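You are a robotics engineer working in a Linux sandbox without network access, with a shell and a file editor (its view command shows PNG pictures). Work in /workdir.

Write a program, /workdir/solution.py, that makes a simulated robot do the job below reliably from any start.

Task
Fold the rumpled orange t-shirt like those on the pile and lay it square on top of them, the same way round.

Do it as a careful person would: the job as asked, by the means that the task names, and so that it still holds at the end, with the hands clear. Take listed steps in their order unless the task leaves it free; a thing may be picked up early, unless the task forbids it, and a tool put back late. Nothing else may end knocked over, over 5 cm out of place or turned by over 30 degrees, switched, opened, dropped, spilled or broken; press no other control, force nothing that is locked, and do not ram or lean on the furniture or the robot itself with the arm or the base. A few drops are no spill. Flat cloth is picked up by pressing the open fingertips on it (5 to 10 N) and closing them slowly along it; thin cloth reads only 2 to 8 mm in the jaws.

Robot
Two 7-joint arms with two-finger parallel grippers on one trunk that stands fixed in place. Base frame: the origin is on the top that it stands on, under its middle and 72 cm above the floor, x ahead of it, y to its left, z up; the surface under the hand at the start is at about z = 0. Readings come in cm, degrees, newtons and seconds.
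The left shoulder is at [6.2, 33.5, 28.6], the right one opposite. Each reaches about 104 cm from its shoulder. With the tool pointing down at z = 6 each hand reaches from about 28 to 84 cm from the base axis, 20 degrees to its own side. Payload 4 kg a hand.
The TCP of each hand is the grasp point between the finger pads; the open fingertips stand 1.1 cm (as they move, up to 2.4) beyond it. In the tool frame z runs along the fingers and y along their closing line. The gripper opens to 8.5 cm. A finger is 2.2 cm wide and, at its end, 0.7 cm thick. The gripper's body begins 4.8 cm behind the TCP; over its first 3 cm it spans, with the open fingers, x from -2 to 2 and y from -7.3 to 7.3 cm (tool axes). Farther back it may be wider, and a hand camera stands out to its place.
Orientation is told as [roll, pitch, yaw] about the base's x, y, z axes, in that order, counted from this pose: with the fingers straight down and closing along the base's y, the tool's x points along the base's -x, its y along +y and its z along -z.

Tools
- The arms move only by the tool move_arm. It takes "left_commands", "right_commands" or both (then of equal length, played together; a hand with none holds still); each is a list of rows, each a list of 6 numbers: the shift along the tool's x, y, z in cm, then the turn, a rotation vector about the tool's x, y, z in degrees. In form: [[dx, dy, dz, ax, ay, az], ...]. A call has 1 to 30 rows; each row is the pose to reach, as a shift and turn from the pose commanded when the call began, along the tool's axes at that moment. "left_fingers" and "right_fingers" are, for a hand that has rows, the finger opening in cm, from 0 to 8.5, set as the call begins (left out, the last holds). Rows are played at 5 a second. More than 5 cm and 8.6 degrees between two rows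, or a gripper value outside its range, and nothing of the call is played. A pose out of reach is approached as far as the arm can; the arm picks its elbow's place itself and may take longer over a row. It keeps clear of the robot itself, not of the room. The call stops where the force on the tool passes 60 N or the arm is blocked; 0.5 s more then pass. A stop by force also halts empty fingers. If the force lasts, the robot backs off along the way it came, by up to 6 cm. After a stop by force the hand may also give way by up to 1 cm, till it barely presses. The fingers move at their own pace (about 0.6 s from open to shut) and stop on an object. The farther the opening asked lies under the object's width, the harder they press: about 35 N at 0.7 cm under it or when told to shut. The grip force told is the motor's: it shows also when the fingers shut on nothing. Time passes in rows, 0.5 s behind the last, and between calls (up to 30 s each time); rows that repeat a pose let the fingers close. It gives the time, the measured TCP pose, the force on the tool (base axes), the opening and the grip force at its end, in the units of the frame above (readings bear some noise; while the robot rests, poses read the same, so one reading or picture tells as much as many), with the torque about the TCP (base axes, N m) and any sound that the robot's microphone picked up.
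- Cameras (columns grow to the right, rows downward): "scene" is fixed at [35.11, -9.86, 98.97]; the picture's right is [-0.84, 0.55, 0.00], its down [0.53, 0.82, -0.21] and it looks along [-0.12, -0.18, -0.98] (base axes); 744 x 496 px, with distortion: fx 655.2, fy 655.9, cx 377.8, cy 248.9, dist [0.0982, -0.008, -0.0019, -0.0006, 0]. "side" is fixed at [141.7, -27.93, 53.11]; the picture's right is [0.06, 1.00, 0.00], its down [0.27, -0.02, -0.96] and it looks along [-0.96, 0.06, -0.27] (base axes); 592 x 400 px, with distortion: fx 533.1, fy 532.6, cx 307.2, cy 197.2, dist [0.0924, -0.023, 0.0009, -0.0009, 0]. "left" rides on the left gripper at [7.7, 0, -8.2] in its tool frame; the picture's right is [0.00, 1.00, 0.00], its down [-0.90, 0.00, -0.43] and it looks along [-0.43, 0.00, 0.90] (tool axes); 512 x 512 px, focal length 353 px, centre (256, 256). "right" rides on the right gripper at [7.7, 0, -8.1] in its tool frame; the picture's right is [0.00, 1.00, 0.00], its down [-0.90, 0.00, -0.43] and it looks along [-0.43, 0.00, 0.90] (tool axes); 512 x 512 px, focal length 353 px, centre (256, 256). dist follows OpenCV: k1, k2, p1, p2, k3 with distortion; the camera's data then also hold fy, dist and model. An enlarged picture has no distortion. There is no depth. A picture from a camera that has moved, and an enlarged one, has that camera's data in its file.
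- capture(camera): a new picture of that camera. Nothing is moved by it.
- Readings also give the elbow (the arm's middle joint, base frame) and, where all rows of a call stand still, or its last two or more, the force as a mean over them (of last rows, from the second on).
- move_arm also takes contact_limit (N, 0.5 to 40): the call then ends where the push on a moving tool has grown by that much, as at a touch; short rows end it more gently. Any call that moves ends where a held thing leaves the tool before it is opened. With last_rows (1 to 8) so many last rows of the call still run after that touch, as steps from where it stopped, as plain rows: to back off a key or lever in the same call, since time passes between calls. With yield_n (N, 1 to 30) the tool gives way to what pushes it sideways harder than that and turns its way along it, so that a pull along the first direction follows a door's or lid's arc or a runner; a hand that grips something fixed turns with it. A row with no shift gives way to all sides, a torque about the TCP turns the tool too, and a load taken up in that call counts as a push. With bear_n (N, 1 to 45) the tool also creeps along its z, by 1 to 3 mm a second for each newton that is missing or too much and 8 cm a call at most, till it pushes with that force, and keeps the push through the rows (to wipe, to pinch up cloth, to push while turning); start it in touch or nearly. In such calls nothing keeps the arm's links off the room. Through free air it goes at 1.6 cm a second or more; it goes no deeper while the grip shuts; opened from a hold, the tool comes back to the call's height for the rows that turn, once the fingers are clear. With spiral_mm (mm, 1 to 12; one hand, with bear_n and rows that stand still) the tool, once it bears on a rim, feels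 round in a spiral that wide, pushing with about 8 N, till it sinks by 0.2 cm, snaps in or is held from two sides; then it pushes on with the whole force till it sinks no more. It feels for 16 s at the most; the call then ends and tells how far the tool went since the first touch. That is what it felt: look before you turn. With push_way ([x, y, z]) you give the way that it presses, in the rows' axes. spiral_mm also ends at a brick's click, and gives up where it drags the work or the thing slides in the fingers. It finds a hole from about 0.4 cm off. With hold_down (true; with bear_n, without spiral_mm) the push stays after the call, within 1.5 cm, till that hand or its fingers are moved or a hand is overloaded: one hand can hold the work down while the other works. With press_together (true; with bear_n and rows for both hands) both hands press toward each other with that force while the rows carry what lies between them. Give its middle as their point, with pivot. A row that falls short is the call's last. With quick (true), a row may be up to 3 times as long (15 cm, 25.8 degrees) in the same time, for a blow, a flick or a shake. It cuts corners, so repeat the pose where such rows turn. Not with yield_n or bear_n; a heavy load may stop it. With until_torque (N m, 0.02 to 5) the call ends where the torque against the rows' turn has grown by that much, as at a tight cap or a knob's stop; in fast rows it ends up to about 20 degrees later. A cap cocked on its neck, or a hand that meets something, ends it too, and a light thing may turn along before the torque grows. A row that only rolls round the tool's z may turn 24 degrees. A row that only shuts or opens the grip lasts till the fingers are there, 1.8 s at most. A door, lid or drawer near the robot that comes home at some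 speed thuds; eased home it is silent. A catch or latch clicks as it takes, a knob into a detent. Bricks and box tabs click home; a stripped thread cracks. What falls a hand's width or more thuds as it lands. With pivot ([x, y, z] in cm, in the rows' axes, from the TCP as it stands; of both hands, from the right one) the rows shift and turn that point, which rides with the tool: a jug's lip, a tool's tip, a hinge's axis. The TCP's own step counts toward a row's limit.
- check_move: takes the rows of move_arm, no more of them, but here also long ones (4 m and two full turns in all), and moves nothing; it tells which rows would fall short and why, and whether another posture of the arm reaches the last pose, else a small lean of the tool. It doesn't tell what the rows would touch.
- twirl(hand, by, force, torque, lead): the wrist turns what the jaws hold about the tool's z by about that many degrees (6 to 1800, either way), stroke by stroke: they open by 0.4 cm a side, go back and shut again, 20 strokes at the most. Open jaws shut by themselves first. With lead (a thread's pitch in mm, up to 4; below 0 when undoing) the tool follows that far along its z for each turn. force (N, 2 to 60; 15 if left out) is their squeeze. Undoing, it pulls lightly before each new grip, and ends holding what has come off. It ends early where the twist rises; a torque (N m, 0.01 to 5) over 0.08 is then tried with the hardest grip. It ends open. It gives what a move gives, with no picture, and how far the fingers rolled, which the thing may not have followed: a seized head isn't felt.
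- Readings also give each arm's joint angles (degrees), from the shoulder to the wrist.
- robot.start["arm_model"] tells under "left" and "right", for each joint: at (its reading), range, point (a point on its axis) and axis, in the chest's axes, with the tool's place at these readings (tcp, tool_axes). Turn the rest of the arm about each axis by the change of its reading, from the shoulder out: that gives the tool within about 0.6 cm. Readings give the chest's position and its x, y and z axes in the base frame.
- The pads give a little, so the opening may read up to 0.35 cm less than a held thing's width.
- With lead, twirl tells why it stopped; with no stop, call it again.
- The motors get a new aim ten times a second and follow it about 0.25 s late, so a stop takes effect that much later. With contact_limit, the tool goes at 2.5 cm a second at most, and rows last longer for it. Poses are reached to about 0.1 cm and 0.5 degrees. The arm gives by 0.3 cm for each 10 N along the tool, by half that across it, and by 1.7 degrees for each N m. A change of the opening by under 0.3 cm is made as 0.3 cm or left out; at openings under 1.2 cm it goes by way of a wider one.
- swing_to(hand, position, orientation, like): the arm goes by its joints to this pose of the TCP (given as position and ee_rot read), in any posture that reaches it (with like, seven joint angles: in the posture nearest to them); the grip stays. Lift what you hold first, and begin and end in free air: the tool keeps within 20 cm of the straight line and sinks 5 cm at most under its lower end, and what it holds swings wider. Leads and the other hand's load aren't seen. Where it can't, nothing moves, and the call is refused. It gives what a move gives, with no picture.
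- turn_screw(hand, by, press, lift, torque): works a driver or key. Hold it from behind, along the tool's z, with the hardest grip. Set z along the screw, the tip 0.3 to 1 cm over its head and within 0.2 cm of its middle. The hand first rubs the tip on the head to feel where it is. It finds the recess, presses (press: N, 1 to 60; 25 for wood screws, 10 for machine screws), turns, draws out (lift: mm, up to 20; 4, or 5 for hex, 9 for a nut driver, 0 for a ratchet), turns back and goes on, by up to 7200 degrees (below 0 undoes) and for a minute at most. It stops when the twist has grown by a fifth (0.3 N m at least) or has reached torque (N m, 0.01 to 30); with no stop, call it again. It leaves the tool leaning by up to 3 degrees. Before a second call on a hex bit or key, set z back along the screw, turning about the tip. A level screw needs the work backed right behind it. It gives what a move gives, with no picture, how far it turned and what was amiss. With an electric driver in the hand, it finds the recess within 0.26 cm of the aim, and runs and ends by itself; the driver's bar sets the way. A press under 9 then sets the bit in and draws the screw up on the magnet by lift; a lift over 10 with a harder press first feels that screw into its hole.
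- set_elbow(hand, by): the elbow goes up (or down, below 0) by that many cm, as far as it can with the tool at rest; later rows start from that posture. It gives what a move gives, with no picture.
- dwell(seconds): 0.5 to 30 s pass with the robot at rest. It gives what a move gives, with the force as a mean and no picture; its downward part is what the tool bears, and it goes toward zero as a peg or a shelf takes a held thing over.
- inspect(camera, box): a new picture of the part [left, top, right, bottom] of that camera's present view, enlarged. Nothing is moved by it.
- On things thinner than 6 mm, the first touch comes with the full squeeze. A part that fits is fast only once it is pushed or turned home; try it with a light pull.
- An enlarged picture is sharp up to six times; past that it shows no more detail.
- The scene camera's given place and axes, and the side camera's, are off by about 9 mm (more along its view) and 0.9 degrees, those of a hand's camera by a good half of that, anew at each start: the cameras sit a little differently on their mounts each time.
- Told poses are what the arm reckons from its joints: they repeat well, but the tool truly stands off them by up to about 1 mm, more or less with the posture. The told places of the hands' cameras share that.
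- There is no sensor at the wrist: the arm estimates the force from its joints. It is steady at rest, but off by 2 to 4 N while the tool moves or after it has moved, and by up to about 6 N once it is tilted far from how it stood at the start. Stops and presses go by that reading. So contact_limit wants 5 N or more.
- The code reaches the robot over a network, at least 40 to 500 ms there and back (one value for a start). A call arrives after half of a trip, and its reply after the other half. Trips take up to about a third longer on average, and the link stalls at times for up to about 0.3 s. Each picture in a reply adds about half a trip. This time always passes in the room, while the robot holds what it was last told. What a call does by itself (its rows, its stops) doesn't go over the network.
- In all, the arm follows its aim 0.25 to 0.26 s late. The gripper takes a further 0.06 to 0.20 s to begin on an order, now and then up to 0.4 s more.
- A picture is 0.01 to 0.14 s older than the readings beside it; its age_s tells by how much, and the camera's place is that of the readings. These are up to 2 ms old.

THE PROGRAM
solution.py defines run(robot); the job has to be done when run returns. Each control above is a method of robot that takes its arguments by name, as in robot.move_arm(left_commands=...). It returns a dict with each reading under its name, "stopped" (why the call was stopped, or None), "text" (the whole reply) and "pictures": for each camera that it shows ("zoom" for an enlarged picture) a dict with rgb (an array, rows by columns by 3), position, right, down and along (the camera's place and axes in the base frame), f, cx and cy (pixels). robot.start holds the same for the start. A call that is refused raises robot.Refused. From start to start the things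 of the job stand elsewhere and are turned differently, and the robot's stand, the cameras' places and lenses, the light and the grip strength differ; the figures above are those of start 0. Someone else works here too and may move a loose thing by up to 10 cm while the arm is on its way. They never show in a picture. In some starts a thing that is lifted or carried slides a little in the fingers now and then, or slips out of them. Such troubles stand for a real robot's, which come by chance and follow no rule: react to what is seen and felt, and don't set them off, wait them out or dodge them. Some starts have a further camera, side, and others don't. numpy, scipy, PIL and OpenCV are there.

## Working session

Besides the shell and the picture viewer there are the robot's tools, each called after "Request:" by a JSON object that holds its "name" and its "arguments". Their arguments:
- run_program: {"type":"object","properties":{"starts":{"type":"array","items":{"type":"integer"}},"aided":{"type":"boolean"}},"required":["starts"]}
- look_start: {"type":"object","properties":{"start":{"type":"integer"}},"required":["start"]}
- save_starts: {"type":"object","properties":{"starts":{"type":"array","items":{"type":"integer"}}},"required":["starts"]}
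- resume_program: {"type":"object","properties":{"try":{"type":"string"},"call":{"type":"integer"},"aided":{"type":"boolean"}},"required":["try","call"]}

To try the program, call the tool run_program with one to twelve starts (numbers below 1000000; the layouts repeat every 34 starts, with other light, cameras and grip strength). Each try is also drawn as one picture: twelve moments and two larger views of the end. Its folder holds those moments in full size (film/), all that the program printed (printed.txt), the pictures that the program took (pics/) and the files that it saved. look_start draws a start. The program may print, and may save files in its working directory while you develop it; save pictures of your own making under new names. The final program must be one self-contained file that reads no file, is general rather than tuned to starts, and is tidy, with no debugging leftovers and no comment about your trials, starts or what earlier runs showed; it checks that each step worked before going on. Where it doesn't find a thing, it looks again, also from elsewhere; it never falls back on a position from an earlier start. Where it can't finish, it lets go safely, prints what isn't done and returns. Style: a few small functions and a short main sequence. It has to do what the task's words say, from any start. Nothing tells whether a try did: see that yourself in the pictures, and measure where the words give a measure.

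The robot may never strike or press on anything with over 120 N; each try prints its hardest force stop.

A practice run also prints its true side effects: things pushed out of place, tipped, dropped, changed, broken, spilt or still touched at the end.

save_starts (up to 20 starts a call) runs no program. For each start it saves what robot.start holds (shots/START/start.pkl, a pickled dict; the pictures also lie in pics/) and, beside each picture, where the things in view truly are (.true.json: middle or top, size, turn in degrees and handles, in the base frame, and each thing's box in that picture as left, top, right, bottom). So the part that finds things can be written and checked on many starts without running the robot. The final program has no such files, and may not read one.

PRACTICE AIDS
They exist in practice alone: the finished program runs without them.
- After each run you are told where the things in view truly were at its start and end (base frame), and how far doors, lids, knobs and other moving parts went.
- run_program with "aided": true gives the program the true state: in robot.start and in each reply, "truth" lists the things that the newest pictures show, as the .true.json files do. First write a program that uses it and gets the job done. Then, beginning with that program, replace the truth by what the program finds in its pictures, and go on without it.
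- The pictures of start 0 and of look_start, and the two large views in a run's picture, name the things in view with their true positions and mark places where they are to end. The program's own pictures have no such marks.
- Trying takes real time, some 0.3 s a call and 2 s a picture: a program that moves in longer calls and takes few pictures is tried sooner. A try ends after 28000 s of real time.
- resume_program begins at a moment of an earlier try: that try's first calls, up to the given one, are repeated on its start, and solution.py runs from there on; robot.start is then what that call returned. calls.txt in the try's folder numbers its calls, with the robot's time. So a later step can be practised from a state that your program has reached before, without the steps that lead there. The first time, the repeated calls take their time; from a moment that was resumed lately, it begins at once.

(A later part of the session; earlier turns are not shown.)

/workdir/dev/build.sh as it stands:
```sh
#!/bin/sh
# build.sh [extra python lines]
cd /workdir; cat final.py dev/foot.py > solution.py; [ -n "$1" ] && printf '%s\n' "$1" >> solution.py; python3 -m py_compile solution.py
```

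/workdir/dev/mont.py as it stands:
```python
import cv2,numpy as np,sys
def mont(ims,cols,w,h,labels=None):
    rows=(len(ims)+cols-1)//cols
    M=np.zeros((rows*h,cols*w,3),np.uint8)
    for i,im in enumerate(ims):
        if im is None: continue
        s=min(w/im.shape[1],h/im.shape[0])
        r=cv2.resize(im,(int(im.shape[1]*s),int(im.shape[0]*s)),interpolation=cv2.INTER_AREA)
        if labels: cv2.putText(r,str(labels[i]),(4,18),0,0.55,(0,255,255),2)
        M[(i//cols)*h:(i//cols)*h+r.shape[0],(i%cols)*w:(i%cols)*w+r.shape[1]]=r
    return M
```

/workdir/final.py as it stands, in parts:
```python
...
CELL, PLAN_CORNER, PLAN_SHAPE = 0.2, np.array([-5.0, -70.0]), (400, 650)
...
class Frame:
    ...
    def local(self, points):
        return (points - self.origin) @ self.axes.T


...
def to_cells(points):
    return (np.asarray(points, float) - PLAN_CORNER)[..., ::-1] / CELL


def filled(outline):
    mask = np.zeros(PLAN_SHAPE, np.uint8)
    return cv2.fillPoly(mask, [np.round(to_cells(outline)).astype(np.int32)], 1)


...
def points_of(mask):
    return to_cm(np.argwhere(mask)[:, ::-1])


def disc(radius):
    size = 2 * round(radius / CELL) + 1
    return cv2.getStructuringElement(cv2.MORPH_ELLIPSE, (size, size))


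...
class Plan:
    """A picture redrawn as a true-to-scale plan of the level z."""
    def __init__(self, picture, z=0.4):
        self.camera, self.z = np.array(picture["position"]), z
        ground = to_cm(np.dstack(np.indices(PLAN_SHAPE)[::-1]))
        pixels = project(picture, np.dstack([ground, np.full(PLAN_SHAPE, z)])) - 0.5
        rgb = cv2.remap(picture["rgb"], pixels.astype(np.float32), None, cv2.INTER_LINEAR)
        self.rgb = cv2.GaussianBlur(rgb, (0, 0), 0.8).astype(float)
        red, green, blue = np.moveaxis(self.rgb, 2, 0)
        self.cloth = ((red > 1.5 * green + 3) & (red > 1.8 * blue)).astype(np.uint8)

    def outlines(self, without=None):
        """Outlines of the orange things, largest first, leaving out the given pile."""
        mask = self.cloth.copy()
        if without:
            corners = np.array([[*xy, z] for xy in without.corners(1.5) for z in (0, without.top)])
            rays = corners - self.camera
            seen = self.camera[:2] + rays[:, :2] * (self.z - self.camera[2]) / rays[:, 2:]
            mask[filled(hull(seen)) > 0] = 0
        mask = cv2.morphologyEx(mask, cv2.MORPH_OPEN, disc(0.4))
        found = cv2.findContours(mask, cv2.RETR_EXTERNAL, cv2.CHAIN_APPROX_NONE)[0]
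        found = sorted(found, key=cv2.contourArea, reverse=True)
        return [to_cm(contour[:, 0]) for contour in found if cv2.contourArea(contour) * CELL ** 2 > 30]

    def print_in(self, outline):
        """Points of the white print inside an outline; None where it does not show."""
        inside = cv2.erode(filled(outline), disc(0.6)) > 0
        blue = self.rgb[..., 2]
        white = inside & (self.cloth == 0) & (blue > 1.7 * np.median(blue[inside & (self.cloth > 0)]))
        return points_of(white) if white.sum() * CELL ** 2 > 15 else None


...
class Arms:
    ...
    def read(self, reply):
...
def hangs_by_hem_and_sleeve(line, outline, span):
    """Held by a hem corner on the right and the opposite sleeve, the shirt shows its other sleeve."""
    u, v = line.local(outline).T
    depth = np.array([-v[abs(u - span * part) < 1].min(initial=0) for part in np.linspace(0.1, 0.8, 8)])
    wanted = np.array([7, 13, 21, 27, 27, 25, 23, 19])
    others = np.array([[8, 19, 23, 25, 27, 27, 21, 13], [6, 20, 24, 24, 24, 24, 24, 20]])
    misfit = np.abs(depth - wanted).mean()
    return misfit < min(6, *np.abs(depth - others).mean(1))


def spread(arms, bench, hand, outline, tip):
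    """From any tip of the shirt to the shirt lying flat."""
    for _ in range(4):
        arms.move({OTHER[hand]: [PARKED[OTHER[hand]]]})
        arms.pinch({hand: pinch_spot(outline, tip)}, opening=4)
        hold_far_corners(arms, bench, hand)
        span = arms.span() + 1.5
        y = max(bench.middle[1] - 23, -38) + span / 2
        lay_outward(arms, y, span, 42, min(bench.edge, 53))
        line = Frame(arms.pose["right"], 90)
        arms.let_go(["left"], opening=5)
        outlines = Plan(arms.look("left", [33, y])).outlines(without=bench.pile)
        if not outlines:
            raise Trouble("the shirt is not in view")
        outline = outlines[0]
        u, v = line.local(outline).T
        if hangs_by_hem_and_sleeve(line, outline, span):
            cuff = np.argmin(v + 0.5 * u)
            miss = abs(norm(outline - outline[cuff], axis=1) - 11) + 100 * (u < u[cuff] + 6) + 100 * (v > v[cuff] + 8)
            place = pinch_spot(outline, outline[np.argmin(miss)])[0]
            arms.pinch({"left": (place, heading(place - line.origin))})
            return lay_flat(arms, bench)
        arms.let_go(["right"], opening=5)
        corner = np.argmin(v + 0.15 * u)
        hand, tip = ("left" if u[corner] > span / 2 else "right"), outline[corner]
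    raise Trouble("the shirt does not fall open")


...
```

```bash
cd /workdir; python3 - <<'E'
import sys,glob,pickle; sys.path.insert(0,'/workdir'); sys.path.insert(0,'/workdir/dev')
from final import *
from mont import mont
np.set_printoptions(precision=1,suppress=True,linewidth=200)
ims=[]
for f in sorted(glob.glob('runs/010*/b_heap.pkl')):
    pic,t=pickle.load(open(f,'rb')); plan=Plan(pic,1.); o=plan.outlines()[0]; S=np.array(t['own_corners'][3][:2])
    mask=filled(o); mid=points_of(mask).mean(0); near=norm(o-S,axis=1)<6; out=[]
    for r in (2.5,3,4,6):
        core=cv2.morphologyEx(mask,cv2.MORPH_OPEN,disc(r)); c,rr=np.round(to_cells(o)).astype(int).T
        jut=cv2.distanceTransform(1-core,cv2.DIST_L2,5)[rr,c]*CELL; out.append((round(float(jut[near].max()),1),round(float(jut[~near].max()),1)))
    d=norm(o-mid,axis=1); print(f,out,d[near].max().round(1),d[~near].max().round(1))
    c,r=to_cells(mid).astype(int); im=plan.rgb[r-80:r+80,c-80:c+80,::-1].astype('u1').copy(); cv2.polylines(im,[np.round(to_cells(o)-[c-80,r-80]).astype('i4')],True,(255,0,0)); ims+=[cv2.resize(im,(320,320))]
cv2.imwrite('dev/v.png',mont(ims,6,320,320))
E
```

```text
runs/010_start0/b_heap.pkl [(1.8, 1.1), (2.7, 1.7), (3.6, 2.2), (4.4, 3.0)] 12.8 11.9
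runs/010_start1/b_heap.pkl [(1.0, 1.2), (1.8, 1.6), (3.2, 2.1), (4.2, 2.6)] 12.8 11.7
runs/010_start16/b_heap.pkl [(1.6, 5.5), (2.6, 5.5), (4.2, 5.6), (5.4, 7.2)] 12.4 11.9
runs/010_start20/b_heap.pkl [(1.6, 1.0), (2.4, 1.4), (3.6, 2.0), (4.7, 2.6)] 13.4 11.6
runs/010_start5/b_heap.pkl [(2.3, 1.4), (2.8, 1.8), (3.6, 2.3), (4.3, 3.0)] 13.0 12.0
runs/010_start9/b_heap.pkl [(2.0, 1.0), (3.0, 1.3), (3.9, 2.0), (4.5, 2.8)] 12.8 11.4
```

View /workdir/dev/v.png

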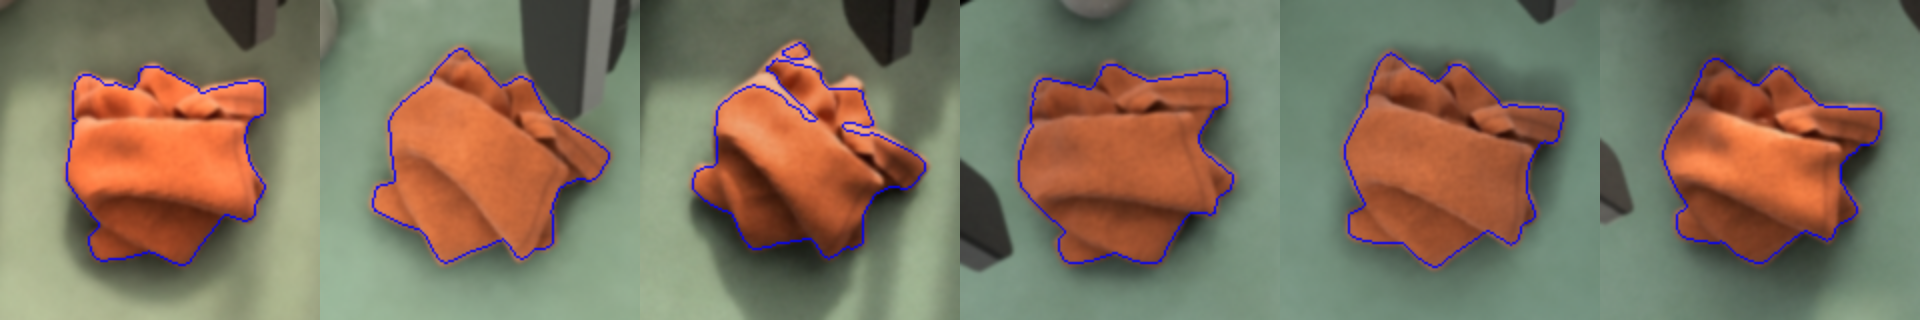

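```bash
cd /workdir; python3 - <<'E'
import sys,glob,pickle; sys.path.insert(0,'/workdir'); sys.path.insert(0,'/workdir/dev')
from final import *
from mont import mont
ims=[]
def cloth(rgb):
    r,g,b=np.moveaxis(cv2.GaussianBlur(rgb,(0,0),.8).astype(float),2,0)
    old=(r>1.5*g+3)&(r>1.8*b)
    new=old|((r>200)&(r>1.17*g)&(g-b<r-g))
    return old,new
fs=['runs/010_start16/b_heap.pkl','runs/010_start16/a_pile.pkl','runs/007_start16/d_diag.pkl','runs/010_start9/b_heap.pkl','runs/007_start9/c_tail.pkl','runs/007_start1/a_pile.pkl']
pics=[pickle.load(open(f,'rb'))[0]['rgb'] for f in fs]
sc=[]
for k in range(34):
    s=pickle.load(open(f'shots/{k}/start.pkl','rb'))
    for c in ('scene','left','right'):
        p=s['pictures'][c]['rgb']; o,n=cloth(p); d=cv2.morphologyEx((n&~o).astype('u1'),cv2.MORPH_OPEN,np.ones((3,3))).sum(); sc.append((d,k,c,p))
sc.sort(key=lambda a:-a[0]); print([a[:3] for a in sc[:8]]); pics+=[a[3] for a in sc[:6]]
for p in pics:
    o,n=cloth(p); im=p[...,::-1].copy(); im[n&~o]=(255,0,0); ims.append(im)
cv2.imwrite('dev/v.png',mont(ims,4,470,400))
E
```

```text
[(np.uint64(0), 0, 'scene'), (np.uint64(0), 0, 'left'), (np.uint64(0), 0, 'right'), (np.uint64(0), 1, 'left'), (np.uint64(0), 1, 'right'), (np.uint64(0), 2, 'right'), (np.uint64(0), 3, 'left'), (np.uint64(0), 3, 'right')]<stdin>:17: RuntimeWarning: overflow encountered in scalar negative
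```

View /workdir/dev/v.png

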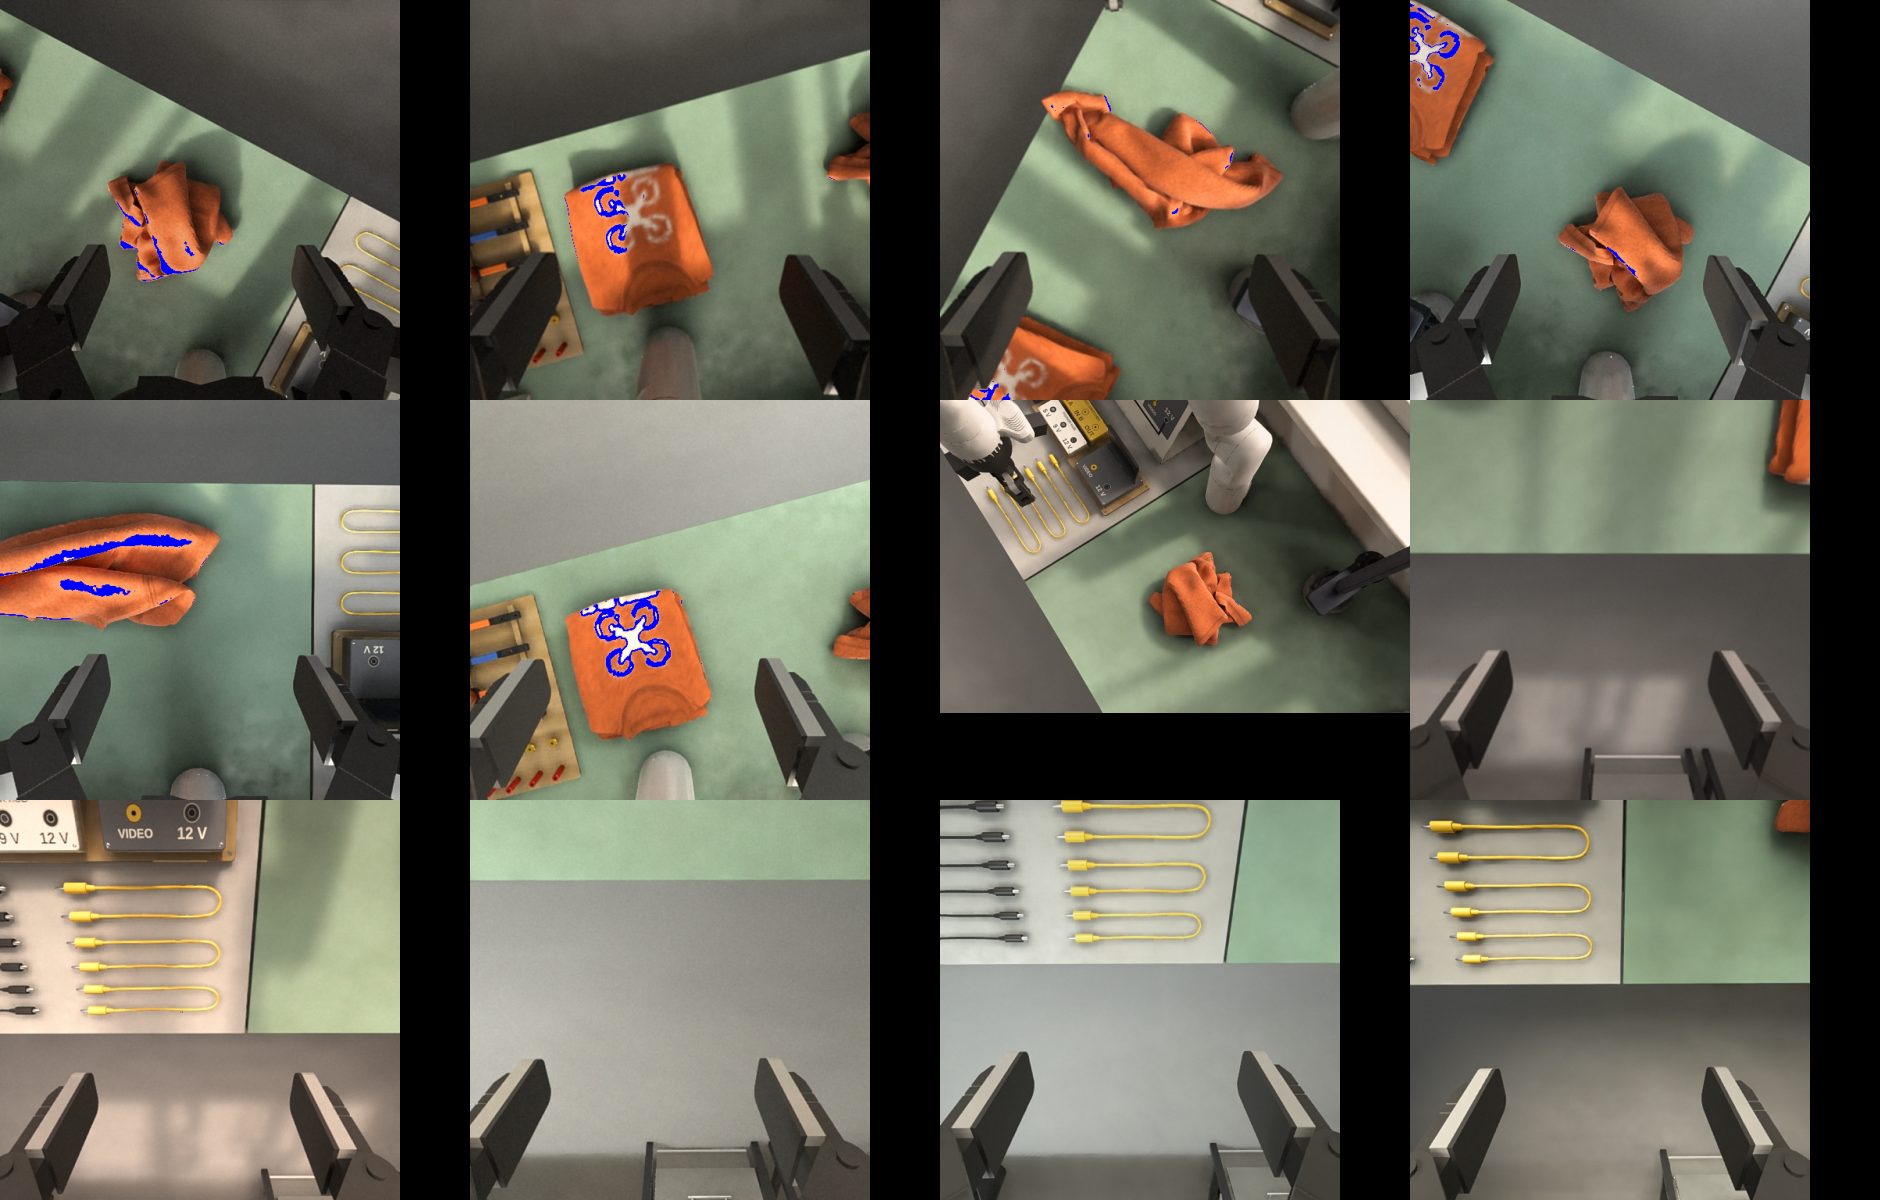

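```bash
cd /workdir; python3 - <<'E'
s=open('final.py').read()
s=s.replace('''        self.cloth = ((red > 1.5 * green + 3) & (red > 1.8 * blue)).astype(np.uint8)
''','''        sunlit = (red > 200) & (red > 1.17 * green) & (green - blue < red - green)
        self.cloth = (sunlit | (red > 1.5 * green + 3) & (red > 1.8 * blue)).astype(np.uint8)
''')
s=s.replace('''        blue = self.rgb[..., 2]
        white = inside & (self.cloth == 0) & (blue > 1.7 * np.median(blue[inside & (self.cloth > 0)]))
        return points_of(white) if white.sum() * CELL ** 2 > 15 else None
''','''        red, green, blue = np.moveaxis(self.rgb, 2, 0)
        white = points_of(inside & (red < 1.4 * green) & (blue > 1.7 * np.median(blue[inside])))
        if len(white) * CELL ** 2 < 20:
            return None
        return white[norm(white - np.median(white, axis=0), axis=1) < 11]
''')
s=s.replace("mask = cv2.morphologyEx(mask, cv2.MORPH_OPEN, disc(0.4))","mask = cv2.morphologyEx(cv2.morphologyEx(mask, cv2.MORPH_CLOSE, disc(0.4)), cv2.MORPH_OPEN, disc(0.4))")
a=s.index("    u, v = line.local(outline).T\n    depth ="); b=s.index("def spread(")
s=s[:a]+'''    u, v = line.local(outline).T
    at_sleeve, at_collar = (-v[abs(u - span * part) < 1].min(initial=0) for part in (0.4, 0.8))
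    return at_sleeve > 20 and 8 < at_collar < at_sleeve - 3.5


'''+s[b:]
open('final.py','w').write(s)
E
python3 dev/t1.py | grep -v a_pile | cut -c1-190 | grep -E "flat': 1|heap|diag"; dev/build.sh
cat > dev/r.py <<'E'
#!/usr/bin/env python3
# r.py NNN [first last] : rows = starts, cols = looks
import sys,glob,os,numpy as np,cv2
sys.path.insert(0,'/workdir/dev')
from mont import mont
ds=sorted(glob.glob(f'/workdir/runs/{sys.argv[1]}_start*'),key=lambda d:int(d.split('start')[-1]))
if len(sys.argv)>4: ds=[d for d in ds if d.split('start')[-1] in sys.argv[4:]]
a,b=(int(sys.argv[2]),int(sys.argv[3])) if len(sys.argv)>2 else (6,99)
rows=[[f for f in sorted(glob.glob(d+'/v*.png')) if a<=int(f[-6:-4])<=b] for d in ds]
n=min(7,max(map(len,rows))); w=min(420,1900//n); ims=[];names=[]
for d,r in zip(ds,rows):
    for k in range(-(-len(r)//n)*n):
        if k<len(r): ims.append(cv2.imread(r[k])[50:350,70:590]); names.append(d.split('start')[-1]+' '+os.path.basename(r[k])[1:3])
        else: ims.append(None); names.append('')
cv2.imwrite('/workdir/dev/v.png',mont(ims,n,w,int(w*300/520),names))
E
```

```text
007_start5/e_flat.pkl {'origin': [21.3, -32.9], 'angle': 89.0, 'width': 31.9, 'waver': 0.6, 'length': 44.6, 'print_at': [29.3, 16.2], 'print_size': [13.2, 12.5], 'flat': 1.0}
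007_start5/f_flat.pkl {'origin': [21.1, -31.5], 'angle': 91.1, 'width': 30.9, 'waver': 0.3, 'length': 42.3, 'flat': 1.0}
010_start1/e_flat.pkl {'origin': [24.9, -31.1], 'angle': 94.2, 'width': 25.8, 'waver': 0.1, 'length': 45.2, 'print_at': [30.9, 16.3], 'print_size': [13.6, 13.4], 'flat': 1.0}
010_start1/f_one.pkl {'origin': [24.9, -28.5], 'angle': 90.6, 'width': 24.4, 'waver': 0.1, 'length': 46.1, 'print_at': [30.9, 11.1], 'print_size': [14.1, 13.2], 'flat': 1.0}
010_start1/g_two.pkl {'origin': [25.9, -29.0], 'angle': 91.7, 'width': 20.3, 'waver': 0.2, 'length': 46.8, 'print_at': [31.6, 10.8], 'print_size': [14.2, 12.4], 'flat': 1.0}
010_start5/f_one.pkl {'origin': [29.3, -27.1], 'angle': 78.5, 'width': 20.2, 'waver': 0.7, 'length': 43.9, 'print_at': [28.6, 5.4], 'print_size': [13.6, 14.2], 'flat': 1.0}
006_start0/b_heap.pkl left [17.  -5.2] [20.3, -4.3, 1.1]
006_start1/b_heap.pkl left [19.6 -0.8] [21.8, -2.1, 1.1]
006_start16/b_heap.pkl left [29.4 -2.6] [31.0, -3.1, 1.1]
006_start20/b_heap.pkl left [ 15.8 -19.8] [18.5, -19.5, 1.1]
006_start5/b_heap.pkl left [25.  -1.6] [27.1, -2.3, 1.1]
006_start9/b_heap.pkl left [ 24.  -13.4] [26.6, -13.4, 1.1]
007_start0/b_heap.pkl left [16.8 -5.2] [20.3, -4.3, 1.1]
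007_start1/b_heap.pkl left [19.4 -0.8] [21.8, -2.1, 1.1]
007_start16/b_heap.pkl left [29.4 -2.6] [31.0, -3.1, 1.1]
007_start20/b_heap.pkl left [ 15.6 -19.8] [18.5, -19.5, 1.1]
007_start5/b_heap.pkl left [24.8 -1.6] [27.1, -2.3, 1.1]
007_start9/b_heap.pkl left [ 24.  -13.4] [26.6, -13.4, 1.1]
010_start0/b_heap.pkl left [16.8 -5.2] [20.3, -4.3, 1.1]
010_start1/b_heap.pkl left [19.4 -0.8] [21.8, -2.1, 1.1]
010_start16/b_heap.pkl left [29.4 -2.6] [31.0, -3.1, 1.1]
010_start20/b_heap.pkl left [ 15.6 -19.8] [18.5, -19.5, 1.1]
010_start5/b_heap.pkl left [24.8 -1.6] [27.1, -2.3, 1.1]
010_start9/b_heap.pkl left [ 24.2 -13.4] [26.6, -13.4, 1.1]
006_start0/d_diag.pkl [ 2.5 24.1 23.7 22.9 21.7 19.7 17.9 12.7] True
006_start1/d_diag.pkl [ 6.4 20.8 27.2 26.6 26.  24.4 22.2 17. ] True
006_start16/d_diag.pkl [ 3.6 15.6 15.8 15.8 15.8 16.2 13.8 12.8] False
006_start20/d_diag.pkl [ 6.5 10.3 27.1 26.9 26.1 24.9 22.7 21.1] True
006_start5/d_diag.pkl [ 1.5  6.7 24.7 24.7 23.5 21.9 19.9 18.3] True
006_start9/d_diag.pkl [ 3.6  9.2 25.6 25.2 24.2 22.8 21.2 17.6] True
007_start0/d_diag.pkl [25.  24.8 24.2 23.  21.6 19.6 15.4 10. ] True
007_start1/d_diag.pkl [ 6.4  7.6  8.   7.6  8.  -0.  -0.  -0. ] False
007_start16/d_diag.pkl [33.2 -0.  -0.  -0.  -0.  -0.  -0.  -0. ] False
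007_start20/d_diag.pkl [19.1 18.9 17.9 15.7  7.5 -0.  -0.  -0. ] False
007_start5/d_diag.pkl [ 5.3 10.9 24.1 28.7 27.9 26.3 24.1 21.7] True
007_start9/d_diag.pkl [18.5 18.5 17.9 16.9 15.5 13.3  9.5  3.5] False
010_start0/d_diag.pkl [ 6.9 25.7 26.5 26.3 25.7 25.1 24.5 23.9] False
010_start1/d_diag.pkl [ 9.8 15.4 33.4 33.  31.8 30.2 27.8 25.8] True
010_start20/d_diag.pkl [20. -0. -0. -0. -0. -0. -0. -0.] False
010_start5/d_diag.pkl [ 8.8 13.4 25.4 32.2 31.  29.4 27.2 24.2] True
```

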